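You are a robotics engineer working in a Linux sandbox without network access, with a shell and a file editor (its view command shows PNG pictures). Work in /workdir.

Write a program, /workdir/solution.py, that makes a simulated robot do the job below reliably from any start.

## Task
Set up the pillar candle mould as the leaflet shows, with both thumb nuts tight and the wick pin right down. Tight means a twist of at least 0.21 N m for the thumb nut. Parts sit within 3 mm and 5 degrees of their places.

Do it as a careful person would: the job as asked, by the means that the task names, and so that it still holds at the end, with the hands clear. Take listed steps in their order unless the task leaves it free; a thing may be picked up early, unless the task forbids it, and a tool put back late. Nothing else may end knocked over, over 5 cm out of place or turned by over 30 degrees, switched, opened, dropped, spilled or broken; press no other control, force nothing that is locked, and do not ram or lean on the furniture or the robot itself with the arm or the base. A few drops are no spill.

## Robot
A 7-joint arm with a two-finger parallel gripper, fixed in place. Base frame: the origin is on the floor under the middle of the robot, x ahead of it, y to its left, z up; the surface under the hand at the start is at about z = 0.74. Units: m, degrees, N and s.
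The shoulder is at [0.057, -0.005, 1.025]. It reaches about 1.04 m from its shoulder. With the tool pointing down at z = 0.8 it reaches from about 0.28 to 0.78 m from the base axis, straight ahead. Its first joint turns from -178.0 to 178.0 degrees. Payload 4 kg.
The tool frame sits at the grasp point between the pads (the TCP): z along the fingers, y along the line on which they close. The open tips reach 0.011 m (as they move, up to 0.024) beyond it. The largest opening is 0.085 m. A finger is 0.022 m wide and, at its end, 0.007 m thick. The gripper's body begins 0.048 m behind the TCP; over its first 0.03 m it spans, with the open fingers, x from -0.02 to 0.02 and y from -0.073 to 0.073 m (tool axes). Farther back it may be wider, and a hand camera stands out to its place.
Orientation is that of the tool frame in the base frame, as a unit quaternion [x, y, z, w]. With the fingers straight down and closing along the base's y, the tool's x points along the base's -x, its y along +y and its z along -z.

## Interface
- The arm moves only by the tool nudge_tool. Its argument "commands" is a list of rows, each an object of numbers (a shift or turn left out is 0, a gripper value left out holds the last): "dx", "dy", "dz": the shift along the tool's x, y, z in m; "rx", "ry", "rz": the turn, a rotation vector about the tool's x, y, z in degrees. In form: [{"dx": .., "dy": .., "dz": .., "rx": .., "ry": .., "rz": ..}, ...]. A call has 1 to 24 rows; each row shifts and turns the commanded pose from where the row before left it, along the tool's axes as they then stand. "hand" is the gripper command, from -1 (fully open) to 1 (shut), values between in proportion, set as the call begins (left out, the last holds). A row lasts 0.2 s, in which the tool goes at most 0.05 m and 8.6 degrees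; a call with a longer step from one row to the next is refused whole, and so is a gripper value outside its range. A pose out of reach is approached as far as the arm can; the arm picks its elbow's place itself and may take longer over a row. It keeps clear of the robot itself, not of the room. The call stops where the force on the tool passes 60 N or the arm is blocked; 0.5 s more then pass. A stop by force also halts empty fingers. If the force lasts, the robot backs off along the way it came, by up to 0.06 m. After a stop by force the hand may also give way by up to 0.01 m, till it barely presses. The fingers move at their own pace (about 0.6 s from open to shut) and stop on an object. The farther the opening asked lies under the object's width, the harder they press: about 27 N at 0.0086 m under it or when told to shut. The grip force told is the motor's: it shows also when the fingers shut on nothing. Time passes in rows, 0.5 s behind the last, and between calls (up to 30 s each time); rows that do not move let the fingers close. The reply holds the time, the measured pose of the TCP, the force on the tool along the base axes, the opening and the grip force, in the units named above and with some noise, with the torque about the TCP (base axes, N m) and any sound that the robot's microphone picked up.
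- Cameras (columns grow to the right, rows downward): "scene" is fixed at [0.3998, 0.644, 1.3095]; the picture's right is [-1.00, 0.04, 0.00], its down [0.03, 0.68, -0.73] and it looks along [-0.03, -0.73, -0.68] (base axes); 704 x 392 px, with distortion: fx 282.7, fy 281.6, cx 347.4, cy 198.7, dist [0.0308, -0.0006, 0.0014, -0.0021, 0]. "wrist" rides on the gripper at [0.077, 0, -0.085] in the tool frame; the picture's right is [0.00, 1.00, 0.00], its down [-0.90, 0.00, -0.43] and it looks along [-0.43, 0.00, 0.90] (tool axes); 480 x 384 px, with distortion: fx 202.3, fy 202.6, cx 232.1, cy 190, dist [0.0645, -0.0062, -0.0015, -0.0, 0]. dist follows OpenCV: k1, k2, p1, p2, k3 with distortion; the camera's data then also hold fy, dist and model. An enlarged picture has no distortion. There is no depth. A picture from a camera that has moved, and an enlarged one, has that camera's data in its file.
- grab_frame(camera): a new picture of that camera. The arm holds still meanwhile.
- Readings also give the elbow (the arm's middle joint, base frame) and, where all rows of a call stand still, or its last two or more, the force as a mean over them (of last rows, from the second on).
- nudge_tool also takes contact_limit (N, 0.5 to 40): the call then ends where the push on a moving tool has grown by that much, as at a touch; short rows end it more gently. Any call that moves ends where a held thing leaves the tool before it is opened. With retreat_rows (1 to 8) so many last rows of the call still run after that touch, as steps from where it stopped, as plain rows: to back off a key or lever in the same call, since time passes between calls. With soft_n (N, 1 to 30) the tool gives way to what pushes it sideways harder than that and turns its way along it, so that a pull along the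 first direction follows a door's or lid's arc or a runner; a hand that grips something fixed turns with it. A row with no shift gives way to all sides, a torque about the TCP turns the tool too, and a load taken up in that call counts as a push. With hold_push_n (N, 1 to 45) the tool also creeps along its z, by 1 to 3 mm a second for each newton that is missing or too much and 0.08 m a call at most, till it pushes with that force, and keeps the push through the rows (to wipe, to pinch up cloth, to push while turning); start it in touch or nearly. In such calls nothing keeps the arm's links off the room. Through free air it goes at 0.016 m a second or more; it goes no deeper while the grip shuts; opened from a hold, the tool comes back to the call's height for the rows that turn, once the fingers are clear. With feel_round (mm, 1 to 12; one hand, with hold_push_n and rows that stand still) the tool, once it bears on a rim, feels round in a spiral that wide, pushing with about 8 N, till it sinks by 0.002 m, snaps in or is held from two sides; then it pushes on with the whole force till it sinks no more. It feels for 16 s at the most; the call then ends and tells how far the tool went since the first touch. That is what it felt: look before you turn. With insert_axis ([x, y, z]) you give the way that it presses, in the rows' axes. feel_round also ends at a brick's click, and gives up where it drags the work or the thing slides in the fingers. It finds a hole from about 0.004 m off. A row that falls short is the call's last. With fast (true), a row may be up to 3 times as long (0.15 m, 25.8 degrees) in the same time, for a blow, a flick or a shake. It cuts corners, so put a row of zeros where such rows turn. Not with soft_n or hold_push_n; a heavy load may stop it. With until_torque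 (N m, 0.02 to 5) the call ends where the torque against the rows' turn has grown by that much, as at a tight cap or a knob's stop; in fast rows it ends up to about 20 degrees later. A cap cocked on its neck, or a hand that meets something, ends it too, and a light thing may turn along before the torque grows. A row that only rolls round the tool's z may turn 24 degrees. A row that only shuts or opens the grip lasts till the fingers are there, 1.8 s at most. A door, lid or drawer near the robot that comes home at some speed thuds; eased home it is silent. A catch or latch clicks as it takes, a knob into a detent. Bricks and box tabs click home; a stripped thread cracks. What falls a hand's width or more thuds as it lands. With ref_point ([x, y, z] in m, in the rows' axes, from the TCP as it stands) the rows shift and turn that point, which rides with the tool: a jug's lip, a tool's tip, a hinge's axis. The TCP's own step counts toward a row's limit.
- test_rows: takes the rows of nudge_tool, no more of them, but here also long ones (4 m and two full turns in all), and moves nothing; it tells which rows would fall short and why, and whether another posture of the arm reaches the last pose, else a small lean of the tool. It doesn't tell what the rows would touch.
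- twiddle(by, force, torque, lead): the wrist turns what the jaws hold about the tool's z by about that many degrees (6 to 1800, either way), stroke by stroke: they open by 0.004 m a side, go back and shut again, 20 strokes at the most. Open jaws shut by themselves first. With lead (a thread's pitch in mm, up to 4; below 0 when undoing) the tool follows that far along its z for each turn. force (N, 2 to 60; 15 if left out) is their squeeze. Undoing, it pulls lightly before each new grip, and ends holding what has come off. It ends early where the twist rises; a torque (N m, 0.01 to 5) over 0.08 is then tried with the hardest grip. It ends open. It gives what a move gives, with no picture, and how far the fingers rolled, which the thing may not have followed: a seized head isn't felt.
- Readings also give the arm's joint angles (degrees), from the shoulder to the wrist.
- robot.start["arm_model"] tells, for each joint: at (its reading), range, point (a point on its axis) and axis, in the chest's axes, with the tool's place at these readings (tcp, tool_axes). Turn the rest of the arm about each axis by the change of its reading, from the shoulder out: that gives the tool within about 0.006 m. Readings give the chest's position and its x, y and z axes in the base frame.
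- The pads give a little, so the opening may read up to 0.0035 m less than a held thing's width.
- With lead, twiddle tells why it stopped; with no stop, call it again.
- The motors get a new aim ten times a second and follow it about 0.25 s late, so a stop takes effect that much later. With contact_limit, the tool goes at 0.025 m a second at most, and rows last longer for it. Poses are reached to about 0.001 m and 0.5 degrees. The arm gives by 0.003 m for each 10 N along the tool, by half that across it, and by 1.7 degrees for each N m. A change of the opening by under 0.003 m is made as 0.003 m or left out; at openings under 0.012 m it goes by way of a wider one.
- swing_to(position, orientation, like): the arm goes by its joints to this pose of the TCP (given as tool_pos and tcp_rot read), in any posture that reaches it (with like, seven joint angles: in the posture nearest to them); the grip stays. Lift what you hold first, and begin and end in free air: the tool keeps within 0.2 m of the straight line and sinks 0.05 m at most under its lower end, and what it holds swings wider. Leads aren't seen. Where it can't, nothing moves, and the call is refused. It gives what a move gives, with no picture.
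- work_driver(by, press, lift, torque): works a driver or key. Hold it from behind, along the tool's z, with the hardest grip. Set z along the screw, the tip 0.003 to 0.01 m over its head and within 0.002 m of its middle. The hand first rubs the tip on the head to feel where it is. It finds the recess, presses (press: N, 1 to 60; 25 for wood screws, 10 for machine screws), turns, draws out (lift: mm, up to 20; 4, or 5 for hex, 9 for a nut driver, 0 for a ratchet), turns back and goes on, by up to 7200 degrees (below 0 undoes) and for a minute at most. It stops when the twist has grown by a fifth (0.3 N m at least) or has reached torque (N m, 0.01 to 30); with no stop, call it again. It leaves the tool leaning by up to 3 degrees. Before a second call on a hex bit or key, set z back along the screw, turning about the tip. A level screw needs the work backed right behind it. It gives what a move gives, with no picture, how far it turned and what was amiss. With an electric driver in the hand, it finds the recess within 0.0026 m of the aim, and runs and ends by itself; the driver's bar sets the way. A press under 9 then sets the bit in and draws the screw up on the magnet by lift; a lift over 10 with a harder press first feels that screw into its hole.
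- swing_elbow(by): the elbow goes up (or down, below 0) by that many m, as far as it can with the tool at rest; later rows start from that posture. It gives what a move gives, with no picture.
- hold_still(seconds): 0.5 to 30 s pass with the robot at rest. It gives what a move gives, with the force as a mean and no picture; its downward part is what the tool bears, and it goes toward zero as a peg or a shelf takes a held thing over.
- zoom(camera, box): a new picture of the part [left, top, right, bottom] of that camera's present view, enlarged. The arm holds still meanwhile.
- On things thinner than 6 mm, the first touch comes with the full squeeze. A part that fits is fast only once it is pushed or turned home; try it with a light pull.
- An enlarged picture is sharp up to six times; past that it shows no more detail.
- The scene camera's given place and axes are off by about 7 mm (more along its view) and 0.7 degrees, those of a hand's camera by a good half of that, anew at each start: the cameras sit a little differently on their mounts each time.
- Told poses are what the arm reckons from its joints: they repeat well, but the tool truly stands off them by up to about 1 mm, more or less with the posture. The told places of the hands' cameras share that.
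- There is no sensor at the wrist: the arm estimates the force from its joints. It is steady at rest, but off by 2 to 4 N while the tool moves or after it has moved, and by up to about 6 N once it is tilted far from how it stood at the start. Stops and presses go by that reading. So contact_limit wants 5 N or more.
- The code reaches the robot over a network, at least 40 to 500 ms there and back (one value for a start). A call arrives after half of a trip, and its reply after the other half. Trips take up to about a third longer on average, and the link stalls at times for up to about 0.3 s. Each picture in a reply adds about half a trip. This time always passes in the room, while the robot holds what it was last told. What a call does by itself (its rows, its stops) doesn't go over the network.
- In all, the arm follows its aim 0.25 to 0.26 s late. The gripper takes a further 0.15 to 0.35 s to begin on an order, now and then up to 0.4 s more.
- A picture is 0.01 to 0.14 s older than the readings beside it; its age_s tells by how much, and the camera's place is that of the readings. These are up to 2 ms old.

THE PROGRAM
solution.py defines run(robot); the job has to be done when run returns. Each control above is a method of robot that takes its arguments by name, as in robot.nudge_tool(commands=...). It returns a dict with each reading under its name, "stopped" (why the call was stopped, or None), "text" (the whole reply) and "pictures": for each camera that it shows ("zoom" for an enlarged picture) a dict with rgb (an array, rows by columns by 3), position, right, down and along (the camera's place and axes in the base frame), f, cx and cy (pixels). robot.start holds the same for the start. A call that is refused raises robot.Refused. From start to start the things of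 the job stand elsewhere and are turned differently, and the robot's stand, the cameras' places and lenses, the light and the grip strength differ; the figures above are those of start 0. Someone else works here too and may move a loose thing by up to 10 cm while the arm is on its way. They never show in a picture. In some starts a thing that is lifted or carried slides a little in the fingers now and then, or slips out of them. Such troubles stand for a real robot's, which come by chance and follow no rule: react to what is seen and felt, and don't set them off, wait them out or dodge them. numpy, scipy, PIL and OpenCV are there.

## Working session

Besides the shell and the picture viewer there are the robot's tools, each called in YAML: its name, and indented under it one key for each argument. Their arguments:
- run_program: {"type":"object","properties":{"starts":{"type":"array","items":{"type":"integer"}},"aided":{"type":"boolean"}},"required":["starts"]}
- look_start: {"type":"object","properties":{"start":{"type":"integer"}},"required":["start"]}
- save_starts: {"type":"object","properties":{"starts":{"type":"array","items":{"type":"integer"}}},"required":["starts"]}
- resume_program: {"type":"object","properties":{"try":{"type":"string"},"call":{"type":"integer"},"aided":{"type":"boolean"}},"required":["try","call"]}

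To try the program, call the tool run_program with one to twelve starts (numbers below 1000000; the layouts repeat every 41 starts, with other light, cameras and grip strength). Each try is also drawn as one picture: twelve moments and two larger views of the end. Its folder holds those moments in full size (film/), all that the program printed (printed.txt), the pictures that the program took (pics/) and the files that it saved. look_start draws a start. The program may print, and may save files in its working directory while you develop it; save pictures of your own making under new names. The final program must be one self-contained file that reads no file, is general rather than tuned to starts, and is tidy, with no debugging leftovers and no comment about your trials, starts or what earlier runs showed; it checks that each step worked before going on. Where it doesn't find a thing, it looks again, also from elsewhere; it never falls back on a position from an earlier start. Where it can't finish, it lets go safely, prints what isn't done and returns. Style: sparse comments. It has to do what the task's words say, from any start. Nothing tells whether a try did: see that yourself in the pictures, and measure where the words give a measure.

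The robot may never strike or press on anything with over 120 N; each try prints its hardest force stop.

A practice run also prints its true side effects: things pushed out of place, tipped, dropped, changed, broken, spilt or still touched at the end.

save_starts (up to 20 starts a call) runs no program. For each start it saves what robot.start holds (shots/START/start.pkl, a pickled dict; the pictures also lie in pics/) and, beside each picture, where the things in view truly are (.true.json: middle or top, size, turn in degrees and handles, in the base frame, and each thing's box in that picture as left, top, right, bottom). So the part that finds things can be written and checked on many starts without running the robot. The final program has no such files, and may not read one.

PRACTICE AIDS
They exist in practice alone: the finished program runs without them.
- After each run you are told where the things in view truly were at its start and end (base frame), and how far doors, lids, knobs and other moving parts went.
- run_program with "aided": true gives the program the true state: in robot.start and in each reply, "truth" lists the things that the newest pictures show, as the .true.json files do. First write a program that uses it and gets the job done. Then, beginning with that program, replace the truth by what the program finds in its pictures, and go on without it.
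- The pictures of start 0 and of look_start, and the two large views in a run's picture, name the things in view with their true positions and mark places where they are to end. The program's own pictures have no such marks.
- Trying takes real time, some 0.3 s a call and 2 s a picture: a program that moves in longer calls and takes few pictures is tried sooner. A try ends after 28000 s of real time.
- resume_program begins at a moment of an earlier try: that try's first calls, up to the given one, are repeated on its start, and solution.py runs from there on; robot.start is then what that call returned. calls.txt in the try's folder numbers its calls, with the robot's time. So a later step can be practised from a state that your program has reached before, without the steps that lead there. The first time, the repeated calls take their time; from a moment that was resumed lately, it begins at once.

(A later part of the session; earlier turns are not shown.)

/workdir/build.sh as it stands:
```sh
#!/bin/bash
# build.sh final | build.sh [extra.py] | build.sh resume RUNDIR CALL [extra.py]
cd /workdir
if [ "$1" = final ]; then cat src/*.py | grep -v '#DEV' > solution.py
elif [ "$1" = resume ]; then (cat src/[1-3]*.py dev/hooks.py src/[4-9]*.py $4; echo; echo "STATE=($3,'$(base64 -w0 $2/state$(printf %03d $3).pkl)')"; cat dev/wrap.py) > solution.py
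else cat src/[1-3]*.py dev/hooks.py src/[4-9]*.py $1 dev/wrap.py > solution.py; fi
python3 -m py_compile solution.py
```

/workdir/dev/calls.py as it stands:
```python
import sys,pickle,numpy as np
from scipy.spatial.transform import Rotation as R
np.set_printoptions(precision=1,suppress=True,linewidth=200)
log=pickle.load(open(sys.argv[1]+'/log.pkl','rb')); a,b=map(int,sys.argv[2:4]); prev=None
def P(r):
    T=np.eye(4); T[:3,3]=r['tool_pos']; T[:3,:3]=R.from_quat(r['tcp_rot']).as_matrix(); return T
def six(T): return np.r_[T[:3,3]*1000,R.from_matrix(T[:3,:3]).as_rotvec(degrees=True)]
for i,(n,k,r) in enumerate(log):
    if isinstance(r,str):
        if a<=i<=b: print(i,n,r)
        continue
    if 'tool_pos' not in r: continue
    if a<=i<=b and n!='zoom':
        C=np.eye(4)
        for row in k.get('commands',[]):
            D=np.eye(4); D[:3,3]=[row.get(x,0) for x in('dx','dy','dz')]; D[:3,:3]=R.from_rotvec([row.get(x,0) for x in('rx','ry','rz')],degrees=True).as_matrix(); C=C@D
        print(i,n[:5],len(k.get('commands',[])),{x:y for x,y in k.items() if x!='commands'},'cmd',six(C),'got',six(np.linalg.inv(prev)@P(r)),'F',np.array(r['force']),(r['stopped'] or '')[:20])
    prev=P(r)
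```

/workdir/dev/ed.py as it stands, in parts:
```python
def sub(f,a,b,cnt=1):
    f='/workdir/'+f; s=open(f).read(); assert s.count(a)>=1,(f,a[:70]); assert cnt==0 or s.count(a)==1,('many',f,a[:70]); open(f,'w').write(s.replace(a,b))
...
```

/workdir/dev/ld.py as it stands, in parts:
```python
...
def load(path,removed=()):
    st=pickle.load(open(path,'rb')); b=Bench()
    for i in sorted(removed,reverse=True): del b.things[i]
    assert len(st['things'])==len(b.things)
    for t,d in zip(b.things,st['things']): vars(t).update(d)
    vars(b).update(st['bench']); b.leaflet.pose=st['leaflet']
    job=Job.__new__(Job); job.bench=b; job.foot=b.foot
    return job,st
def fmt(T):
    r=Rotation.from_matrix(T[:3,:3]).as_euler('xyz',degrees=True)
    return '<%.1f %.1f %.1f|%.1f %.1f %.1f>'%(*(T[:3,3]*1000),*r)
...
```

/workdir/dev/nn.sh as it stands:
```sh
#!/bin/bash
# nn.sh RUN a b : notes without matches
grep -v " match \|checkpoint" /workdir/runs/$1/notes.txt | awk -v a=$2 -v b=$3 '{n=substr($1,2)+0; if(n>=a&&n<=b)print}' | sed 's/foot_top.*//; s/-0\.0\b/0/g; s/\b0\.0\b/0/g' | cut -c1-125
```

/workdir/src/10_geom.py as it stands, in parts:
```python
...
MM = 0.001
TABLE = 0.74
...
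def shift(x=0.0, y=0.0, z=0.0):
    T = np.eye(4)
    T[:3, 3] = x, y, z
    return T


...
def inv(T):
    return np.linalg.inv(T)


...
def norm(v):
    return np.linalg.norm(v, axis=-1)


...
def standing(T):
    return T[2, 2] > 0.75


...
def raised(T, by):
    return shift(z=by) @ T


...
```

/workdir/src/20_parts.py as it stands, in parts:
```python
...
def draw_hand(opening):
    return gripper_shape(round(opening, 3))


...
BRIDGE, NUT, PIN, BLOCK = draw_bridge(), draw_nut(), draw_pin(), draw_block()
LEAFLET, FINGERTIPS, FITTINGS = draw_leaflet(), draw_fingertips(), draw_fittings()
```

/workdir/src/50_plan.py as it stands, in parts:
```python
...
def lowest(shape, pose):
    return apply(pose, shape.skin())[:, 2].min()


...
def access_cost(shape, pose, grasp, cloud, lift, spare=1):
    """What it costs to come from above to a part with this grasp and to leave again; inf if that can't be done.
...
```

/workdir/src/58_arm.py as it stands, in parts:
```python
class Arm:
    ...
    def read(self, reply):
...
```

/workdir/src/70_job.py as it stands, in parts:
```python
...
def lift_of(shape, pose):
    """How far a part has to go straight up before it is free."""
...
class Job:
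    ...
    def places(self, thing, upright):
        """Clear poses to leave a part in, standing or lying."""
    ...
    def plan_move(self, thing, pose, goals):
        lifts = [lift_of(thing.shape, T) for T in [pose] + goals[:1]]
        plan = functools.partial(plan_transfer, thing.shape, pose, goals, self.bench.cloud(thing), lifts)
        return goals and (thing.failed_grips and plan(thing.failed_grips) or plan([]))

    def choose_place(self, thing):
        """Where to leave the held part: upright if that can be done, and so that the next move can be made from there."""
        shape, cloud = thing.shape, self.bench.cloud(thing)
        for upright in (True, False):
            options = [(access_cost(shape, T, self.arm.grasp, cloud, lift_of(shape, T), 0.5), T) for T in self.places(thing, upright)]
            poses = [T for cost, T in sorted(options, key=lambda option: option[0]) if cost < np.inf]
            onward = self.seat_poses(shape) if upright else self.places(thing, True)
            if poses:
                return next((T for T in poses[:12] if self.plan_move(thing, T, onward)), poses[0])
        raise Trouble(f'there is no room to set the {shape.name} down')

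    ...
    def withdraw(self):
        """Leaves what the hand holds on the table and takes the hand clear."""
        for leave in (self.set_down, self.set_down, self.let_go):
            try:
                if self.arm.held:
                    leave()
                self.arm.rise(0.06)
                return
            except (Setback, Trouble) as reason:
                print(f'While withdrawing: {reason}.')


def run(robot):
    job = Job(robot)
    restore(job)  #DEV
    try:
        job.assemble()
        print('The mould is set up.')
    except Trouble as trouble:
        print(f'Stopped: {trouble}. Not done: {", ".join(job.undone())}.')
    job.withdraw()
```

```bash
cd /workdir && cat src/30_vision.py; cat dev/hooks.py dev/wrap.py dev/ld.py dev/x_slip.py dev/ed.py
```

```text
SIGHT_STEPS = np.r_[1.2:12:1.2, 12:60:2, 60:300:3] * MM


class View:
    """A picture, with the tool's pose and opening and the camera's pose in the tool's axes."""

    def __init__(self, picture, tool, opening, camera):
        self.image = picture['rgb'].astype(np.float32)
        self.size = np.array(self.image.shape[1::-1])
        self.focal, self.centre = picture['f'], np.array([picture['cx'], picture['cy']])
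        self.eye, self.axes = apply(tool, camera[:3, 3]), tool[:3, :3] @ camera[:3, :3]
        self.tool, self.hand = tool, draw_hand(opening)
        self.fields = {}

    def project(self, P):
        d = (P - self.eye) @ self.axes
        return self.focal * d[..., :2] / np.maximum(d[..., 2:], 1e-3) + self.centre

    def shows(self, pixels, border=3):
        return ((pixels > border) & (pixels < self.size - 1 - border)).all(-1)

    def pixel_size(self, point):
        return max((point - self.eye) @ self.axes[:, 2], 0.02) / self.focal

    def field(self, scale):
        """Edge directions as doubled-angle vectors of length up to 1, in the picture shrunk by scale."""
        if scale not in self.fields:
            image = cv2.resize(self.image, None, fx=1 / scale, fy=1 / scale, interpolation=cv2.INTER_AREA)
            self.fields[scale] = edge_field(image)
        return self.fields[scale]

    def chroma(self):
        """Logarithms of red and blue over green, with the colour cast taken off."""
        logs = np.log(cv2.GaussianBlur(self.image, (0, 0), 0.8) + 6)
        chroma = logs[..., [0, 2]] - logs[..., 1:2]
        grey = chroma[(norm(chroma) < 0.12) & (logs[..., 1] > 4.2)]
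        return chroma - (np.median(grey, 0) if len(grey) > 2000 else 0)


def sample(image, pixels):
    flat = pixels.reshape(-1, pixels.shape[-2], 2).astype(np.float32)
    values = cv2.remap(image, flat, None, cv2.INTER_LINEAR, borderMode=cv2.BORDER_CONSTANT)
    return values.reshape(pixels.shape[:-1] + image.shape[2:])


def edge_field(image):
    smooth = cv2.GaussianBlur(image, (0, 0), 0.7)
    gx, gy = (cv2.Sobel(smooth, cv2.CV_32F, *order) / 8 for order in ((1, 0), (0, 1)))
    power = (gx * gx + gy * gy).mean(-1)
    field = np.stack([(gx * gx - gy * gy).mean(-1), 2 * (gx * gy).mean(-1)], -1)
    return cv2.GaussianBlur(field / (power + 12)[..., None], (0, 0), 0.7)


def doubled_normals(directions):
    x, y = directions[..., 0], directions[..., 1]
    return np.stack([y * y - x * x, -2 * x * y], -1) / (x * x + y * y + 1e-18)[..., None]


def likeness(chroma, shape):
    return np.exp(-(norm(chroma - np.float32(shape.colour[:2])) / shape.colour[2]) ** 4)


def unhidden(points, eye, solid, place, margin):
    """Which points the eye sees past a solid; place takes both into the solid's axes."""
    rays, lengths = eye - points, norm(eye - points)[:, None]
    along = points[:, None] + rays[:, None] * np.minimum(SIGHT_STEPS / lengths, 1)[..., None]
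    return (solid.distance(apply(place, along)) > margin).all(1)


def visible_edges(shape, pose, view, others=()):
    """The edge points and tangents, in the part's axes, that nothing known hides; foreshortened edges are thinned."""
    eye = apply(inv(pose), view.eye)
    points, tangents = shape.edges(eye)
    broadside = norm(np.cross(eye - points, tangents)) / norm(eye - points)
    keep = view.shows(view.project(apply(pose, points))) & (broadside > 0.2 + 0.65 * (np.arange(len(points)) * 0.618 % 1))
    margins = 0.35 * np.gradient(SIGHT_STEPS)
    for solid, place, margin in [(shape, pose, -0.3 * MM), (view.hand, view.tool, MM)] + [(s, T, margins) for s, T in others]:
        keep[keep] = unhidden(points[keep], eye, solid, inv(place) @ pose, margin)
    return points[keep], tangents[keep]


def top_view(shape, rest):
    """A part from above: its level edges as (height, points, tangents), and points on its coloured faces."""
    eye = apply(inv(rest), np.array([0, 0, 1.0]))
    points, tangents = shape.edges(eye)
    if standing(rest):
        levels, face, band = shape.levels, shape.face, 0.4 * MM
    else:
        seen = unhidden(points, eye, shape, np.eye(4), -0.3 * MM)
        points, tangents = apply(rest, points[seen]), tangents[seen] @ rest[:3, :3].T
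        heights, counts = np.unique(np.round(points[:, 2] / 0.004) * 0.004, return_counts=True)
        levels, band = [heights[i] for i in np.argsort(-counts)[:3]], 2 * MM
        face = apply(rest, shape.skin()[unhidden(shape.skin(), eye, shape, np.eye(4), 0.2 * MM)])
    groups = [(z, (abs(tangents[:, 2]) < 0.3) & (abs(points[:, 2] - z) < band)) for z in levels]
    return [(z, points[chosen], tangents[chosen]) for z, chosen in groups], face


def level_frame(shape, pose):
    """Level axes at a part's middle, with x along its axis if it lies."""
    x, y = pose[:2, 2 if lean(pose) > 45 else 0]
    return shift(*apply(pose, shape.middle())) @ turn('z', np.degrees(np.arctan2(y, x)))


def nearest_edges(view, points, tangents, reach):
    """For projected edge points: where the picture has an edge within reach pixels, its normal, and if it has."""
    pixels = view.project(points)
    along = view.project(points + 1e-4 * tangents) - pixels
    along /= norm(along)[:, None] + 1e-12
    normals = along[:, ::-1] * [-1, 1]
    offsets = np.arange(-reach - 3, reach + 3.1, 0.5)
    line = pixels[:, None] + normals[:, None] * offsets[:, None]
    profiles = [sample(view.image, line + side * along[:, None]) for side in (-1.5, 0, 1.5)]
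    slope = 2 * norm(gaussian_filter1d(sum(profiles) / 3, 1.6, axis=1, order=1))
    sideways = gaussian_filter1d(norm(profiles[2] - profiles[0]) / 3, 1.6, axis=1)
    peak = (slope >= np.roll(slope, 1, 1)) & (slope > np.roll(slope, -1, 1)) & (slope > 3) & (slope > 1.8 * sideways)
    merit = np.sqrt(slope) * np.exp(-(offsets / reach) ** 2) * (peak & (abs(offsets) <= reach) & view.shows(line, 2))
    best, rows = np.clip(merit.argmax(1), 1, len(offsets) - 2), np.arange(len(points))
    a, b, c = (slope[rows, best + k] for k in (-1, 0, 1))
    found = offsets[best] + 0.5 * np.clip(0.5 * (a - c) / (a - 2 * b + c - 1e-9), -1, 1)
    return pixels + normals * found[:, None], normals, merit.max(1) > 0


def edge_scores(view, scale, poses, points, tangents):
    """For each pose, how well the edge points lie along edges of the picture shrunk by scale."""
    both = np.stack([points, points + 1e-4 * tangents])
    pixels, ahead = view.project(both[:, None] @ poses[:, :3, :3].transpose(0, 2, 1) + poses[:, None, :3, 3])
    return (sample(view.field(scale), (pixels + 0.5) / scale - 0.5) * doubled_normals(ahead - pixels)).sum((1, 2))


def descend(residuals, x, sigma, softness):
    """Robust Gauss-Newton steps; sigma is how far each unknown is expected to lie from zero."""
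    free = np.flatnonzero(sigma)
    for _ in range(3):
        r = residuals(x)
        J = np.stack([(residuals(x + 1e-3 * sigma * (np.arange(len(x)) == i)) - r) / 1e-3 for i in free], 1)
        weights = 0.3 / (1 + (r / softness) ** 2)
        step = np.linalg.solve(J.T @ (J * weights[:, None]) + np.eye(len(free)), J.T @ (weights * r) + x[free] / sigma[free])
        x = x.copy()
        x[free] -= step * sigma[free]
    return x


class Fit:
    """Fits a part to views. span is how far it may lie from the guess: mm along and degrees about the axes of pivot."""

    def __init__(self, shape, guess, views, span, others=(), pivot=None):
        self.shape, self.guess, self.views, self.others = shape, guess, views, others
        self.pivot = guess if pivot is None else pivot
        self.span = np.r_[np.array(span[:3]) * MM, np.radians(span[3:])]
        self.quality, self.count, self.pose = 0.0, 0, guess
        edges = self.edges(guess)
        if sum(len(points) for _, points, _ in edges) >= 20:
            scale, starts = self.search(edges)
            self.quality, self.count, self.pose = max((self.refine(x, scale) for x in starts), key=lambda r: r[0])

    def rated(self, rival):
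        """The quality, cut down if the fit has fewer edges to show for it than its rival."""
        return self.quality * min(1.0, self.count / (0.9 * rival.count + 1))

    def tint(self):
        """How much of the fitted part's surface has its colour in the views."""
        shape, shares = self.shape, []
        for view in self.views:
            points = shape.skin()[unhidden(shape.skin(), apply(inv(self.pose), view.eye), shape, np.eye(4), 0.2 * MM)]
            pixels = view.project(apply(self.pose, points))
            shares += list(likeness(sample(view.chroma, pixels), shape)[view.shows(pixels)])
        return sum(shares) / (len(shares) + 1)

    def poses(self, deltas):
        return self.pivot @ twists(deltas) @ inv(self.pivot) @ self.guess

    def edges(self, pose):
        edges = [(view, *visible_edges(self.shape, pose, view, self.others)) for view in self.views]
        return [entry for entry in edges if len(entry[1])]

    def search(self, edges):
        local = apply(inv(self.pivot) @ self.guess, np.vstack([points for _, points, _ in edges]))
        levers = np.r_[1, 1, 1, [np.sqrt((np.delete(local, i, 1) ** 2).sum(1).mean()) for i in range(3)]]
        pixel = np.median([view.pixel_size(apply(self.guess, points.mean(0))) for view, points, _ in edges])
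        for scale in (1, 1.5, 2, 3, 4, 6, 8, 12, 20, 32, 48):
            counts = np.round(self.span * levers / (1.8 * pixel * scale)).astype(int)
            if np.prod(2 * counts + 1) <= 5000:
                break
        grid = np.array(list(itertools.product(*(np.linspace(-s, s, 2 * n + 1) if n else [0.0] for s, n in zip(self.span, counts)))))
        stride = 1 + len(local) // 250
        scores = np.concatenate([sum(edge_scores(view, scale, poses, points[::stride], tangents[::stride]) for view, points, tangents in edges)
                                 for poses in np.array_split(self.poses(grid), 1 + len(grid) // 200)])
        starts = []
        for _ in range(3):
            starts.append(grid[scores.argmax()])
            scores[norm((grid - starts[-1]) * levers) < 3.2 * pixel * scale] = -np.inf
            if not np.isfinite(scores).any():
                break
        if self.shape is HALF and self.span[5] > 0.03:
            # One edge of a thin flange is easily taken for the other.
            starts += [starts[0] + [0, 0, 0, 0, 0, a] for a in (-0.06, 0.06)]
        return scale, starts

    def refine(self, x, scale):
        for index, reach in enumerate((2 * scale + 2, scale + 2, 3, 2.5)):
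            pose = self.poses(x)[0]
            if index % 2 == 0:
                edges = self.edges(pose)
            if not edges:
                return 0.0, 0, self.guess
            seen = [nearest_edges(view, apply(pose, points), tangents @ pose[:3, :3].T, reach)
                    for view, points, tangents in edges]

            def residuals(delta):
                T = self.poses(delta)[0]
                return np.concatenate([((view.project(apply(T, points)) - at) * normals).sum(1)[ok]
                                       for (view, points, _), (at, normals, ok) in zip(edges, seen)])
            x = descend(residuals, x, self.span / 2, max(0.6, reach / 4))
        count = sum(len(points) for _, points, _ in edges)
        return np.exp(-(residuals(x) / 1.5) ** 2).sum() / max(count, 20), count, self.poses(x)[0]


class Plan:
    """Views merged into plans of the table at the heights of the parts' tops."""

    STEP = 1.25 * MM

    def __init__(self, views, low, high):
        self.views, self.layers = views, {}
        xs, ys = (np.arange(a, b, self.STEP) for a, b in zip(low, high))
        self.grid = np.stack(np.meshgrid(xs, ys), -1)

    def merge(self, z, measure, channels):
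        """The sum of what measure makes of each view at a height, and the number of views that show each cell."""
        total, count = (np.zeros(self.grid.shape[:2] + (n,), np.float32) for n in (channels, 1))
        for view in self.views:
            coarse = view.shows(view.project(np.insert(self.grid[::8, ::8], 2, TABLE + z, -1)), -20)
            if coarse.any():
                window = tuple(slice(8 * max(i.min() - 1, 0), 8 * i.max() + 9) for i in np.nonzero(coarse))
                pixels = view.project(np.insert(self.grid[window], 2, TABLE + z, -1))
                inside = cv2.erode(view.shows(pixels, 1).astype(np.float32), np.ones((7, 7)))[..., None]
                total[window] += measure(view, pixels) * inside
                count[window] += inside
        return total, count

    def layer(self, z):
        if z not in self.layers:
            field, count = self.merge(z, lambda view, pixels: edge_field(sample(cv2.GaussianBlur(view.image, (0, 0), 0.6), pixels)), 2)
            self.layers[z] = field / (count + 0.3)
        return self.layers[z]

    def tint(self, shape, z):
        tint, count = self.merge(z, lambda view, pixels: likeness(sample(view.chroma, pixels), shape)[..., None], 1)
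        return (tint / np.maximum(count, 1))[..., 0]

    def stamp(self, points, values, radius):
        """A template with the values at the points."""
        image = np.zeros((2 * radius + 1, 2 * radius + 1) + values.shape[1:], np.float32)
        cells = np.round(points[:, :2] / self.STEP).astype(int) + radius
        np.add.at(image, (cells[:, 1], cells[:, 0]), values)
        return image

    def leaflet(self):
        """The leaflet's pose; its lower edge is the longest step from the table up to white."""
        points = np.dstack([self.grid, np.full(self.grid.shape[:2], TABLE)])[:, self.grid[0, :, 0] > 0.55]
        step, count = 0, 0.1
        for view in self.views:
            grey = np.log(cv2.GaussianBlur(view.image, (0, 0), 2).mean(-1) + 6)
            near, far = (view.project(points + [x, 0, 0]) for x in (-0.005, 0.005))
            inside = view.shows(near) & view.shows(far)
            step, count = step + np.clip(sample(grey, far) - sample(grey, near), -0.25, 0.25) * inside, count + inside
        line = np.outer(np.arange(-0.21, 0.21, self.STEP), [0, 1, 0])

        def scores(yaw):
            template = self.stamp(apply(turn('z', yaw), line), np.ones(len(line)), 170)
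            return cv2.filter2D(np.float32(step / count), -1, template, borderType=cv2.BORDER_CONSTANT)
        yaw = max(range(-30, 31), key=lambda a: scores(a).max())
        return shift(*points.reshape(-1, 3)[scores(yaw).argmax()]) @ turn('z', yaw) @ turn('y', 30)

    def candidates(self, shape, rest, height=0.0):
        """The likeliest poses of a part that rests in this way at this height, as (score, pose), best first."""
        groups, face = top_view(shape, rest)
        radius = int(norm(apply(rest, shape.skin())[:, :2]).max() / self.STEP) + 4
        total = sum(len(points) for _, points, _ in groups)
        tint = self.tint(shape, groups[0][0] + height)
        best, yaws = np.full_like(tint, -1), np.zeros_like(tint)
        for yaw in np.arange(0, max(shape.period, 1) if lean(rest) < 45 else 360, min(20, 200 / radius)):
            R = turn('z', yaw)
            score = 0
            for z, points, tangents in groups:
                template = self.stamp(apply(R, points), doubled_normals(apply(R, tangents)), radius)
                for channel in range(2):
                    score += cv2.filter2D(self.layer(z + height)[..., channel], -1, template[..., channel]) / total
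            template = self.stamp(apply(R, face), np.ones(len(face)) / len(face), radius)
            score = score * (0.1 + cv2.filter2D(tint, -1, template))
            yaws[score > best] = yaw
            best = np.maximum(best, score)
        poses = []
        for _ in range(4):
            cell = np.unravel_index(best.argmax(), best.shape)
            poses.append((best[cell], shift(*self.grid[cell], TABLE + height) @ turn('z', yaws[cell]) @ rest))
            best[norm(self.grid - self.grid[cell]) < 0.018] = -1
        return poses


STATE=None
import warnings; warnings.simplefilter("ignore")
def _fmt(v):
    if isinstance(v,np.ndarray):
        if v.shape==(4,4):
            r=Rotation.from_matrix(v[:3,:3]).as_euler('xyz',degrees=True)
            return '<%.1f %.1f %.1f|%.1f %.1f %.1f>'%(*(v[:3,3]*1000),*r)
        if abs(v).max()<0.2 and v.shape==(3,): return '[%.1f %.1f %.1f]mm'%tuple(v*1000)
        return '['+' '.join('%.1f'%a for a in v.ravel())+']'
    if isinstance(v,(float,np.floating)): return '%.3g'%v
    return str(v)
def _calls(): return len(REC.log)-1+(STATE[0] if STATE else 0) if 'REC' in globals() else 0
def note(*a): print('#%d'%_calls(),*[_fmt(v) for v in a],file=open(globals().get('OUT','')+'notes.txt','a'),flush=True)
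_shown=[0]
_TN=dict(foot=('mould foot',(0,0,70)),plug=('mould plug',(0,0,11)),half=('mould half',(13.9,0,40)),clip=('mould clip',(0,0,30)),collar=('pouring collar',(0,0,10.5)),bridge=('mould bridge',(0,0,11)),nut=('thumb nut',(0,0,8.5)),pin=('wick pin',(0,0,64.3)),block=('pin block',(0,0,20)))
def show(fit,tag):
    import os
    d=inv(fit.pivot)@fit.pose@inv(fit.guess)@fit.pivot
    _shown[0]+=1
    err=''
    tr=REC.log[-1][2].get('truth') if 'REC' in globals() and not isinstance(REC.log[-1][2],str) else None
    if tr and fit.shape.name in _TN:
        name,c=_TN[fit.shape.name]; c=apply(fit.pose,np.array(c)*MM)
        tr=[t for t in (tr['things'] if isinstance(tr,dict) else tr) if t['name']==name]
        if tr:
            t=min(tr,key=lambda t:norm(np.array(t['centre'])-c)); e=(c-np.array(t['centre']))@fit.pivot[:3,:3]*1000
            err='err[%.1f %.1f %.1f]'%tuple(e)+''.join(' %s=%s'%(k,v) for k,v in t.items() if k not in('name','centre','size','yaw','box','handles'))
    note('o%d'%_shown[0],tag,fit.shape.name,'q%.2f n%d'%(fit.quality,fit.count),'d',d,err)
    ims=[]
    for v in fit.views[:6]:
        im=v.image[:,:,::-1].astype(np.uint8).copy()
        P,_=visible_edges(fit.shape,fit.pose,v,fit.others)
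        for u in v.project(apply(fit.pose,P)): cv2.circle(im,tuple(int(round(a*16)) for a in u),12,(0,255,0),-1,cv2.LINE_AA,4)
        cv2.putText(im,'%s %s q%.2f'%(tag,fit.shape.name,fit.quality),(3,378),0,0.5,(255,255,0),1)
        ims.append(cv2.resize(im,(480,384)))
    cv2.imwrite(globals().get('OUT','')+'o%03d.jpg'%_shown[0],np.hstack(ims),[1,92])
import pickle as _pk, io as _io
def _shapes(): return {s.name:s for s in (FOOT,PLUG,HALF,CLIP,COLLAR,BRIDGE,NUT,PIN,BLOCK)}
def checkpoint(job):
    b=job.bench; a=job.arm
    st=dict(things=[{k:v for k,v in vars(t).items() if k!='shape'} for t in b.things],
        bench={k:v for k,v in vars(b).items() if k not in('things','foot','leaflet')},leaflet=b.leaflet.pose,
        job={k:v for k,v in vars(job).items() if k not in('robot','arm','bench','eyes','foot','finishing')},
        camera=job.eyes.camera,lens={k:v for k,v in job.eyes.lens.items() if k!='rgb'},aim=a.aim,
        held=b.things.index(a.held) if a.held else None,grasp=vars(a.grasp) if a.grasp else None)
    _pk.dump(st,open('state%03d.pkl'%_calls(),'wb'))
    note('== checkpoint')
def restore(job):
    if not STATE: return False
    import base64
    st=_pk.loads(base64.b64decode(STATE[1])); b=job.bench; a=job.arm
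    for t,d in zip(b.things,st['things']): vars(t).update(d)
    vars(b).update(st['bench']); b.leaflet.pose=st['leaflet']; vars(job).update(st['job'])
    job.eyes.camera=st['camera']; a.aim=st['aim']
    if st['grasp']: a.grasp=Grasp.__new__(Grasp); vars(a.grasp).update(st['grasp'])
    if st['held'] is not None: a.held=b.things[st['held']]
    return True




# ---- development recorder
import pickle as _pk
class _Rec:
    def __init__(s, robot):
        s._r=robot; s.start=robot.start; s.Refused=robot.Refused; s.log=[('start',{},s._strip(robot.start))]
    def _strip(s,rep):
        r=dict(rep); r['pictures']={k:{a:b for a,b in p.items() if a!='rgb'} for k,p in rep.get('pictures',{}).items()}
        for k in('scene','wrist'): r.pop(k,None)
        return r
    def __getattr__(s,name):
        def f(**kw):
            try: rep=getattr(s._r,name)(**kw)
            except s.Refused as e:
                s.log.append((name,kw,str(e))); raise
            s.log.append((name,kw,s._strip(rep))); return rep
        return f
_run=run
def run(robot):
    if STATE:
        import base64
        robot.start.setdefault('pictures',{})
        robot.start['pictures']['wrist']=dict(_pk.loads(base64.b64decode(STATE[1]))['lens'],rgb=np.zeros((384,480,3),np.uint8))
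    rec=_Rec(robot)
    globals()['REC']=rec
    try: _run(rec)
    finally: _pk.dump(rec.log,open('log.pkl','wb'))
import re,sys,glob,pickle,time,os; sys.path.insert(0,'/workdir/dev')
from rp import *
exec(''.join(open(f).read() for f in sorted(glob.glob('/workdir/src/*.py'))))
def note(*a): note.last=a
def show(*a): pass
def load(path,removed=()):
    st=pickle.load(open(path,'rb')); b=Bench()
    for i in sorted(removed,reverse=True): del b.things[i]
    assert len(st['things'])==len(b.things)
    for t,d in zip(b.things,st['things']): vars(t).update(d)
    vars(b).update(st['bench']); b.leaflet.pose=st['leaflet']
    job=Job.__new__(Job); job.bench=b; job.foot=b.foot
    return job,st
def fmt(T):
    r=Rotation.from_matrix(T[:3,:3]).as_euler('xyz',degrees=True)
    return '<%.1f %.1f %.1f|%.1f %.1f %.1f>'%(*(T[:3,3]*1000),*r)
def views_of(run,a,b,camera):
    log=loadlog(run); out=[]; 
    for i,(n,k,r) in enumerate(log):
        if isinstance(r,str): continue
        if 'tool_pos' in r and n!='zoom':
            T=shift(*r['tool_pos']); T[:3,:3]=Rotation.from_quat(r['tcp_rot']).as_matrix(); op=r['gripper_width']
        if a<=i<=b and n=='zoom':
            p=dict(r['pictures']['zoom']); p['rgb']=cv2.imread(p['file'])[:,:,::-1]
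            out.append(View(p,T,op,camera)); out[-1].truth=r.get('truth')
    return out
def overlay(fit,name='/workdir/dev/v.png',n=6):
    ims=[]
    for v in fit.views[:n]:
        im=v.image[:,:,::-1].astype(np.uint8).copy()
        P,_=visible_edges(fit.shape,fit.pose,v,fit.others)
        c=v.project(apply(fit.pose,fit.shape.middle())); r=int(1.6*np.ptp(v.project(apply(fit.pose,fit.shape.skin())),axis=0).max()/2)+4
        M=np.float32([[100/r,0,100-c[0]*100/r],[0,100/r,100-c[1]*100/r]]); im=cv2.warpAffine(im,M,(200,200),flags=cv2.INTER_CUBIC)
        for u in v.project(apply(fit.pose,P)): cv2.circle(im,tuple(int(round(a*16)) for a in M@[*u,1]),10,(0,255,0),-1,cv2.LINE_AA,4)
        ims.append(im)
    while len(ims)<n: ims.append(np.zeros((200,200,3),np.uint8))
    return np.hstack(ims)


_follow, _pick = Arm.follow, Job.pick
_slip = dict(left=None, done=set(), rng=None)
def _pick2(self, thing, plan):
    if _slip['rng'] is None:
        _slip['rng'] = np.random.default_rng(int(abs(self.eyes.lens['f']) * 1e3) + SEED)
    _slip['left'] = None
    _pick(self, thing, plan)
    i = self.bench.things.index(thing)
    if i not in _slip['done'] and not STATE:
        _slip['done'].add(i)
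        if _slip['rng'].random() < ODDS.get(thing.shape.name, 0):
            _slip['left'] = _slip['rng'].uniform(0.03, 0.24)
def _follow2(self, poses, **options):
    if self.held and _slip['left'] is not None and not options:
        last = self.aim
        for k, T in enumerate(poses):
            _slip['left'] -= norm(T[:3, 3] - last[:3, 3]); last = T
            if _slip['left'] < 0:
                _slip['left'] = None
                if k: _follow(self, poses[:k])
                thing = self.held
                self.robot.nudge_tool(commands=[self.row(T) for T in poses[k:k + 3]], hand=float(max(-1, 1 - 2 * (self.opening + 0.012) / FULL_OPENING)))
                self.grip(0)
                self.aim, self.samples = self.pose.copy(), 1
                thing.pose = poses[min(k + 1, len(poses) - 1)] @ inv(self.grasp.tool)
                thing.lost, self.held = True, None
                note('INJECTED', thing.shape.name, thing.pose)
                raise Setback(f'injected slip of the {thing.shape.name}')
    return _follow(self, poses, **options)
Arm.follow, Job.pick = _follow2, _pick2
SEED = 3
ODDS = dict(plug=0.4, half=0.3, clip=0.1, collar=0.6, bridge=0.6, nut=0.5, pin=1.0)
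def sub(f,a,b,cnt=1):
    f='/workdir/'+f; s=open(f).read(); assert s.count(a)>=1,(f,a[:70]); assert cnt==0 or s.count(a)==1,('many',f,a[:70]); open(f,'w').write(s.replace(a,b))
def cut(f,a,b,new=''):
    f='/workdir/'+f; s=open(f).read(); i=s.index(a); j=s.index(b,i) if b else len(s); open(f,'w').write(s[:i]+new+s[j:])
G,P,V,L,B,A,E,J=('src/'+n+'.py' for n in('10_geom','20_parts','30_vision','50_plan','55_bench','58_arm','60_eyes','70_job'))
```

```bash
cd /workdir && dev/nn.sh 032_start1 395 500 | cut -c1-220; ls runs/032_start1 | tr '\n' ' '
```

```text
#395 o158 see nut q0.03 n171 d <0.9 3.1 0|0 0 0> 
#395 o159 freer nut q0.06 n172 d <-7.2 -1.0 0.4|0 0 0> 
#404 o160 found nut q0.82 n783 d <0 -0.4 0|-2.6 0.6 3.4> 
#406 o161 see nut q0.54 n174 d <-0.6 -1.7 0|0 0 0.2> 
#406 o162 freer nut q0.53 n174 d <-0.6 -1.6 -0.3|0 0 0.1> 
#406 plan nut 1.31
#409 o163 see nut q0.44 n174 d <2.4 1.6 0|0 0 -0.3> 
#409 o164 freer nut q0.42 n174 d <2.1 1.5 -0.6|0 0 -0.1> 
#409 o165 freer nut q0.66 n170 d <0.6 2.4 -3.5|8.9 2.3 3.6> 
#411 o166 see nut q0.43 n175 d <3.3 0 0|0 0 0> 
#411 o167 freer nut q0.44 n175 d <2.9 0.1 -2.6|0 0 0> 
#411 o168 freer nut q0.58 n171 d <0.6 -0.1 -4.5|0.1 -2.4 0> 
#411 o169 own nut q0.37 n348 d <2.9 0.1 -0.5|0 0 -0.2> 
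#411 o170 rival nut q0.66 n481 d <-1.1 0 -1.0|0 0 1.5> 
#411 SETBACK the nut lies another way round
#411 plan nut inf
#411 plan nut inf
#411 plan nut 5.62
#415 o171 see nut q0.54 n241 d <0.3 -0.4 0|0 0 0> 
#415 o172 freer nut q0.54 n241 d <-0.1 -0.3 0.4|0 0 0> 
#417 o173 see nut q0.55 n166 d <-3.0 0.3 0|0 0 0> 
#417 o174 freer nut q0.59 n167 d <-0.5 0.5 -0.8|0 0 0> 
#417 o175 own nut q0.49 n408 d <0.7 0.1 -1.2|0 0 -1.6> 
#417 o176 rival nut q0.32 n340 d <-2.9 -0.2 -1.3|0 0 -1.9> 
#419 down [0.1 -0.2 0.6]mm [2.1 -2.0 2.0]
#420 grip 0 [2.5 -1.4 1.0]
#421 SETBACK the fingers missed the nut
#423 o177 see nut q0.04 n241 d <-4.2 -2.9 0|0 0 0> err[-24.3 0.1 1.0] tilt=180 
#423 o178 freer nut q0.02 n240 d <-6.3 2.4 -0.1|0 0 0> err[-26.4 5.4 0.9] tilt=180 
#423 o179 freer nut q0.09 n243 d <7.1 -5.5 0.2|2.3 14.6 0.3> err[-13.0 -2.5 1.2] tilt=180 
#432 o180 found nut q0.77 n1301 d <0.7 0.8 0|0 0 0> err[0.3 0.1 0.5] tilt=180 
#434 o181 see nut q0.79 n242 d <-0.2 -0.1 0|0 0 0> err[0.1 0 0.5] tilt=180 
#434 plan nut inf
#434 plan nut inf
#434 plan nut 5.62
#437 o182 see nut q0.76 n242 d <0.5 -0.1 0|0 0 0> err[0.5 -0.1 0.5] tilt=180 
#439 o183 see nut q0.65 n168 d <-1.8 0 0|0 0 0> err[-1.3 -0.1 0.5] tilt=180 
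#439 o184 freer nut q0.81 n167 d <-0.4 -0.1 -0.4|0 0 0> err[0.1 -0.3 0.1] tilt=180 
#441 down [0.1 0.4 0.9]mm [-0.6 2.8 -2.7]
#442 grip 0.03 [-0.4 2.9 -2.3]
#443 o185 held nut q0.77 n136 d <1.0 0.1 0|0 0 0> err[0.9 -0.2 0.5] tilt=180 
#445 plan nut 6.75
#447 SETBACK the nut slipped out of the fingers
#449 o186 see nut q0.02 n236 d <1.0 -4.6 0|0 0 0> err[55.8 30.9 163.7] tilt=180 
#449 o187 freer nut q0.02 n237 d <2.7 -5.6 0.2|0 0 -0.2> err[57.5 29.9 163.9] tilt=180 
#458 o188 found nut q0.86 n756 d <-0.2 -0.5 0|0 0 0> err[-0.2 -0.6 0.5] tilt=180 
#460 o189 see nut q0.57 n168 d <0 -0.3 0|0 0 0> err[-0.2 -0.9 0.5] tilt=180 
#460 o190 freer nut q0.65 n169 d <0 0.2 -1.6|0 0 0> err[-0.2 -0.4 -1.1] tilt=180 
#460 plan nut 0.0551
#463 o191 see nut q0.58 n171 d <0.5 0.4 0|0 0 0> err[1.3 -0.1 0.5] tilt=180 
#463 o192 freer nut q0.62 n171 d <0.2 0.4 -1.2|0 0 0> err[1.0 -0.1 -0.7] tilt=180 
#465 o193 see nut q0.33 n177 d <2.0 -0.2 0|0 0 0> err[3.2 -0.3 0.5] tilt=180 
#465 o194 freer nut q0.40 n176 d <1.1 0 -2.8|0 0 0> err[2.3 -0.1 -2.3] tilt=180 
#465 o195 freer nut q0.57 n176 d <-0.1 0 -4.1|-0.1 -0.8 0> err[1.2 -0.1 -3.6] tilt=180 
#465 o196 own nut q0.37 n347 d <0 0 -0.1|0 0 0> err[1.3 -0.1 0.4] tilt=180 
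#465 o197 rival nut q0.61 n484 d <-1.4 0 -0.8|0 0 -1.4> err[-0.2 0 -0.3] tilt=180 
#465 SETBACK the nut lies another way round
#465 plan nut inf
#465 plan nut inf
#465 plan nut 5.62
#470 o198 see nut q0.77 n241 d <0.9 -0.1 0|0 0 0> err[0.8 -0.1 0.5] tilt=180 
#472 o199 see nut q0.63 n166 d <-2.3 -0.3 0|0 0 0> err[-1.5 -0.4 0.5] tilt=180 
#472 o200 freer nut q0.84 n166 d <-0.4 0 -0.5|0 0 0> err[0.3 -0.2 0] tilt=180 
#474 down [0.1 0 1.3]mm [-0.5 4.1 -0.5]
#475 grip 0.03 [-0.6 4.2 -0.1]
#476 o201 held nut q0.70 n138 d <1.4 -0.1 0|0 0 0> err[1.0 -0.3 0.5] tilt=180 
calls.txt film film.png log.pkl notes.txt o001.jpg o002.jpg o003.jpg o004.jpg o005.jpg o006.jpg o007.jpg o008.jpg o009.jpg o010.jpg o011.jpg o012.jpg o013.jpg o014.jpg o015.jpg o016.jpg o017.jpg o018.jpg o019.jpg o020.jpg o021.jpg o022.jpg o023.jpg o024.jpg o025.jpg o026.jpg o027.jpg o028.jpg o029.jpg o030.jpg o031.jpg o032.jpg o033.jpg o034.jpg o035.jpg o036.jpg o037.jpg o038.jpg o039.jpg o040.jpg o041.jpg o042.jpg o043.jpg o044.jpg o045.jpg o046.jpg o047.jpg o048.jpg o049.jpg o050.jpg o051.jpg o052.jpg o053.jpg o054.jpg o055.jpg o056.jpg o057.jpg o058.jpg o059.jpg o060.jpg o061.jpg o062.jpg o063.jpg o064.jpg o065.jpg o066.jpg o067.jpg o068.jpg o069.jpg o070.jpg o071.jpg o072.jpg o073.jpg o074.jpg o075.jpg o076.jpg o077.jpg o078.jpg o079.jpg o080.jpg o081.jpg o082.jpg o083.jpg o084.jpg o085.jpg o086.jpg o087.jpg o088.jpg o089.jpg o090.jpg o091.jpg o092.jpg o093.jpg o094.jpg o095.jpg o096.jpg o097.jpg o098.jpg o099.jpg o100.jpg o101.jpg o102.jpg o103.jpg o104.jpg o105.jpg o106.jpg o107.jpg o108.jpg o109.jpg o110.jpg o111.jpg o112.jpg o113.jpg o114.jpg o115.jpg o116.jpg o117.jpg o118.jpg o119.jpg o120.jpg o121.jpg o122.jpg o123.jpg o124.jpg o125.jpg o126.jpg o127.jpg o128.jpg o129.jpg o130.jpg o131.jpg o132.jpg o133.jpg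 o134.jpg o135.jpg o136.jpg o137.jpg o138.jpg o139.jpg o140.jpg o141.jpg o142.jpg o143.jpg o144.jpg o145.jpg o146.jpg o147.jpg o148.jpg o149.jpg o150.jpg o151.jpg o152.jpg o153.jpg o154.jpg o155.jpg o156.jpg o157.jpg o158.jpg o159.jpg o160.jpg o161.jpg o162.jpg o163.jpg o164.jpg o165.jpg o166.jpg o167.jpg o168.jpg o169.jpg o170.jpg o171.jpg o172.jpg o173.jpg o174.jpg o175.jpg o176.jpg o177.jpg o178.jpg o179.jpg o180.jpg o181.jpg o182.jpg o183.jpg o184.jpg o185.jpg o186.jpg o187.jpg o188.jpg o189.jpg o190.jpg o191.jpg o192.jpg o193.jpg o194.jpg o195.jpg o196.jpg o197.jpg o198.jpg o199.jpg o200.jpg o201.jpg pics printed.txt solution.py state000.pkl state025.pkl state035.pkl state045.pkl state051.pkl state062.pkl state074.pkl state085.pkl state088.pkl state101.pkl state120.pkl state131.pkl state152.pkl state155.pkl state158.pkl state168.pkl state180.pkl state191.pkl state203.pkl state218.pkl state222.pkl state232.pkl state235.pkl state248.pkl state266.pkl state269.pkl state271.pkl state290.pkl state300.pkl state311.pkl state322.pkl state324.pkl state337.pkl state347.pkl state357.pkl state367.pkl state380.pkl state391.pkl state393.pkl state406.pkl state411.pkl state421.pkl state434.pkl state447.pkl state460.pkl state465.pkl 
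```

```bash
cd /workdir/dev && cat rp.py | head -40; cat > t_room.py <<'EOF'
from ld import *
job,st=load('/workdir/runs/032_start1/state465.pkl')
b=job.bench
nut=[t for t in b.things if t.shape is NUT and t.seat is None and not standing(t.pose)][0]
print(fmt(nut.pose), [fmt(t.pose) for t in b.things if t.shape is NUT])
plan=job.plan_move(nut,nut.pose,job.places(nut,False))
g,src,goal=plan
print('grasp',fmt(g.tool),'src',fmt(src),'goal',fmt(goal)); print('tool at src',fmt(src@g.tool),'at goal',fmt(goal@g.tool))
cloud=b.cloud(nut)
for d in (-2,-1.4,-0.7,0,0.7,1.4,2):
    g2=copy.copy(g)
    tool=src@g.tool
    piv=tool.copy()
    ax=np.r_[tool[:2,0],0]; ax/=norm(ax)
    g2.tool=inv(shift(*(ax*d*MM))@src)@tool
    for spare in (0.5,0,-0.5,-1):
        c=[access_cost(NUT,T,g2,cloud,0.01,spare) for T in job.places(nut,False)]
        print(d,spare,min(c),sum(np.isfinite(c)),end=' | ')
    T=goal@g2.tool
    print('low',(min(lowest(p,T) for p in [draw_hand(g.width),draw_hand(g.open),FITTINGS])-TABLE)*1000)
EOF
python3 t_room.py; cd ..; python3 dev/calls.py runs/032_start1 470 480 | cut -c1-250; cat runs/032_start1/printed.txt | tail
```

```text
import pickle,cv2,json,glob,numpy as np,sys,os
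def loadlog(d):
    log=pickle.load(open(d+'/log.pkl','rb'))
    files=sorted((f for f in glob.glob(d+'/pics/*.png') if int(os.path.basename(f).split('_')[0])>0),key=lambda f:int(os.path.basename(f).split('_')[0]))
    k=0
    for i,(name,kw,rep) in enumerate(log):
        if isinstance(rep,str): continue
        for c,p in rep['pictures'].items():
            if i==0: p['file']=f'{d}/pics/000_{c}.png'
            elif k<len(files): p['file']=files[k]; k+=1
    return log
def rgb(p):
    p=dict(p); p['rgb']=cv2.imread(p['file'])[:,:,::-1].copy(); return p
def pics(log): return [rgb(p) for n,k,r in log[1:] if not isinstance(r,str) for p in r['pictures'].values()]
def truth(s):
    t={}
    for c in('scene','wrist'):
        for th in json.load(open(f'/workdir/shots/{s%41}/pics/000_{c}.true.json'))['things']: t[(th['name'],tuple(th['centre']))]=th
    return list(t.values())
<384.9 115.1 757.0|180.0 0.0 -76.4> ['<384.9 115.1 757.0|180.0 0.0 -76.4>', '<605.5 105.6 866.3|0.2 -0.0 -87.8>']
grasp <-12.3 0.0 -9.6|-0.0 -45.0 180.0> src <384.9 115.1 757.0|180.0 0.0 -61.4> goal <434.2 296.2 754.5|30.0 90.0 0.0>
tool at src <379.0 126.0 766.6|180.0 45.0 118.6> at goal <425.9 301.0 766.8|180.0 -45.0 -30.0>
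-2 0.5 0.0 21 | -2 0 0.0 21 | -2 -0.5 0.0 21 | -2 -1 0.0 22 | low 3.9134992948794967
-1.4 0.5 0.0 21 | -1.4 0 0.0 21 | -1.4 -0.5 0.0 21 | -1.4 -1 0.0 22 | low 3.3134992948794517
-0.7 0.5 0.0 21 | -0.7 0 0.0 21 | -0.7 -0.5 0.0 21 | -0.7 -1 0.0 22 | low 2.613499294879418
0 0.5 0.0 21 | 0 0 0.0 21 | 0 -0.5 0.0 21 | 0 -1 0.0 22 | low 1.9134992948794949
0.7 0.5 0.0 21 | 0.7 0 0.0 21 | 0.7 -0.5 0.0 21 | 0.7 -1 0.0 22 | low 1.213499294879461
1.4 0.5 inf 0 | 1.4 0 0.0 21 | 1.4 -0.5 0.0 21 | 1.4 -1 0.0 22 | low 0.513499294879427
2 0.5 inf 0 | 2 0 inf 0 | 2 -0.5 0.0 21 | 2 -1 0.0 22 | low -0.0865007051205069
471 nudge 8 {} cmd [93.3 -0.  94.6  0.   0.   0. ] got [93.5 -0.  95.2  0.2  0.1  0. ] F [ 0.   2.2 -1.1] 
473 nudge 1 {} cmd [ 3.8  0.   3.1 -0.   0.  -0. ] got [ 3.3 -0.1  2.2 -0.1  0.1  0. ] F [ 0.1  3.2 -0.7] 
474 nudge 6 {'contact_limit': 8} cmd [11.5  0.1 11.5 -0.   0.  -0. ] got [11.3  0.4 11.4  0.  -0.  -0. ] F [-0.5  4.1 -0.5] 
475 nudge 1 {'hand': 1.0} cmd [0. 0. 0. 0. 0. 0.] got [-0.1 -0.   0.1  0.2  0.   0.1] F [-0.6  4.2 -0.1] 
477 nudge 2 {} cmd [-7.1  0.  -7.1  0.   0.   0. ] got [-7.1 -0.3 -6.9 -0.2 -0.  -0.1] F [-0.3  3.6 -2.2] 
478 nudge 8 {} cmd [-105.     0.  -104.9    0.     0.     0. ] got [-104.8    0.  -104.8    0.1    0.2    0. ] F [-1.   3.1 -1.8] 
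479 nudge 24 {'contact_limit': 6} cmd [66.3  0.  66.3  0.   0.   0. ] got [65.8  0.  67.1 -0.1 -0.1 -0.1] F [-1.2  2.3 -0.9] 
480 nudge 19 {'contact_limit': 6} cmd [52.5  0.  52.5  0.   0.   0. ] got [29.4  0.6 28.3  0.  -0.1 -0. ] F [-0.3  3.8 -0.7] stopped in row 11: t
Trying again: the bridge slipped out of the fingers.
Trying again: the nut slipped out of the fingers.
Trying again: the nut lies another way round.
Trying again: the fingers missed the nut.
Trying again: the nut slipped out of the fingers.
Trying again: the nut lies another way round.
Stopped: there is no room to set the nut down. Not done: nut, nut, pin.
While withdrawing: there is no room to set the nut down.
While withdrawing: there is no room to set the nut down.
While withdrawing: the nut slipped out of the fingers.<sys>:0: UserWarning: Gimbal lock detected. Setting third angle to zero since it is not possible to uniquely determine all angles.
```

```bash
cd /workdir && cat > /tmp/e.py <<'EOF'
exec(open('/workdir/dev/ed.py').read())
sub(J,'''        for upright in (True, False):
            options = [(access_cost(shape, T, self.arm.grasp, cloud, lift_of(shape, T), 0.5), T) for T in self.places(thing, upright)]
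''','''        for drop, upright in itertools.product((0.0015, 0.006), (True, False)):
            options = [(access_cost(shape, raised(T, drop), self.arm.grasp, cloud, lift_of(shape, T), 0.5), T)
                       for T in self.places(thing, upright)]
''')
sub(J,'''        for leave in (self.set_down, self.set_down, self.let_go):
''','''        for leave in (self.set_down, self.set_down, self.let_go, self.let_go):
''')
sub(J,'''            except (Setback, Trouble) as reason:
                print(f'While withdrawing''','''            except Exception as reason:
                print(f'While withdrawing''')
sub(J,'''    except Trouble as trouble:
        print(f'Stopped''','''    except Exception as trouble:
        __import__('traceback').print_exc()  #DEV
        print(f'Stopped''')
EOF
python3 /tmp/e.py && ./build.sh resume runs/032_start1 465 && echo ok
```

```text
ok
```

resume_program:
  try: "032_start1"
  call: 465
  aided: true

```text
start 1: the program ran to its end; ended at 1246 s after 214 calls; force stops 0; side effects: pm nut0 on the floor; picture: runs/033_start1/film.png
truly, at the start (base frame, m): mould foot middle [0.546, 0.119, 0.81], turned -13.0 degrees; mould plug middle [0.385, 0.36, 0.751], turned 35.0 degrees; mould half middle [0.5, 0.274, 0.78], turned 106.0 degrees; mould clip middle [0.532, 0.006, 0.77], turned -97.0 degrees; mould half middle [0.495, 0.359, 0.78], turned -69.0 degrees; mould clip middle [0.589, -0.076, 0.77], turned -72.0 degrees; pouring collar middle [0.358, 0.15, 0.75], turned 85.0 degrees; mould bridge middle [0.424, 0.155, 0.751], turned -94.0 degrees; wick pin middle [0.682, -0.127, 0.81], turned -104.0 degrees; thumb nut middle [0.341, -0.016, 0.748], turned 27.0 degrees; thumb nut middle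 [0.539, -0.047, 0.748], turned -132.0 degrees; pin block middle [0.682, -0.129, 0.76], turned -104.0 degrees; brown wax layer middle [0.65, -0.4, 0.748], turned -90.0 degrees; cream wax layer middle [0.735, -0.4, 0.746], turned -90.0 degrees
truly, at the end (base frame, m): mould foot middle [0.546, 0.119, 0.81], turned -13.0 degrees; mould half middle [0.533, 0.123, 0.8], turned 167.0 degrees; mould half middle [0.56, 0.117, 0.8], turned -13.0 degrees; mould clip middle [0.555, 0.158, 0.786], turned -12.0 degrees; pouring collar middle [0.547, 0.119, 0.843], turned -112.0 degrees; mould bridge middle [0.546, 0.12, 0.865], turned 167.0 degrees
Trying again: the nut slipped out of the fingers.
Trying again: the nut slipped out of the fingers.
Trying again: the nut slipped out of the fingers.
Trying again: the arm was stopped on its way: stopped in row 1: the held thing left the tool; the commanded pose is now the measured one.
Traceback (most recent call last):
  File "solution.py", line 1994, in run
    job.assemble()
    ~~~~~~~~~~~~^^
  File "solution.py", line 1957, in assemble
    if not self.next_step():
           ~~~~~~~~~~~~~~^^
  File "solution.py", line 1924, in next_step
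    self.eyes.find_lost()
    ~~~~~~~~~~~~~~~~~~~^^
  File "solution.py", line 1491, in find_lost
    raise Trouble('not found: ' + ', '.join(t.shape.name for t in self.bench.things if t.lost))
<run_path>.Trouble: not found: nut
Stopped: not found: nut. Not done: nut, nut, pin.
```

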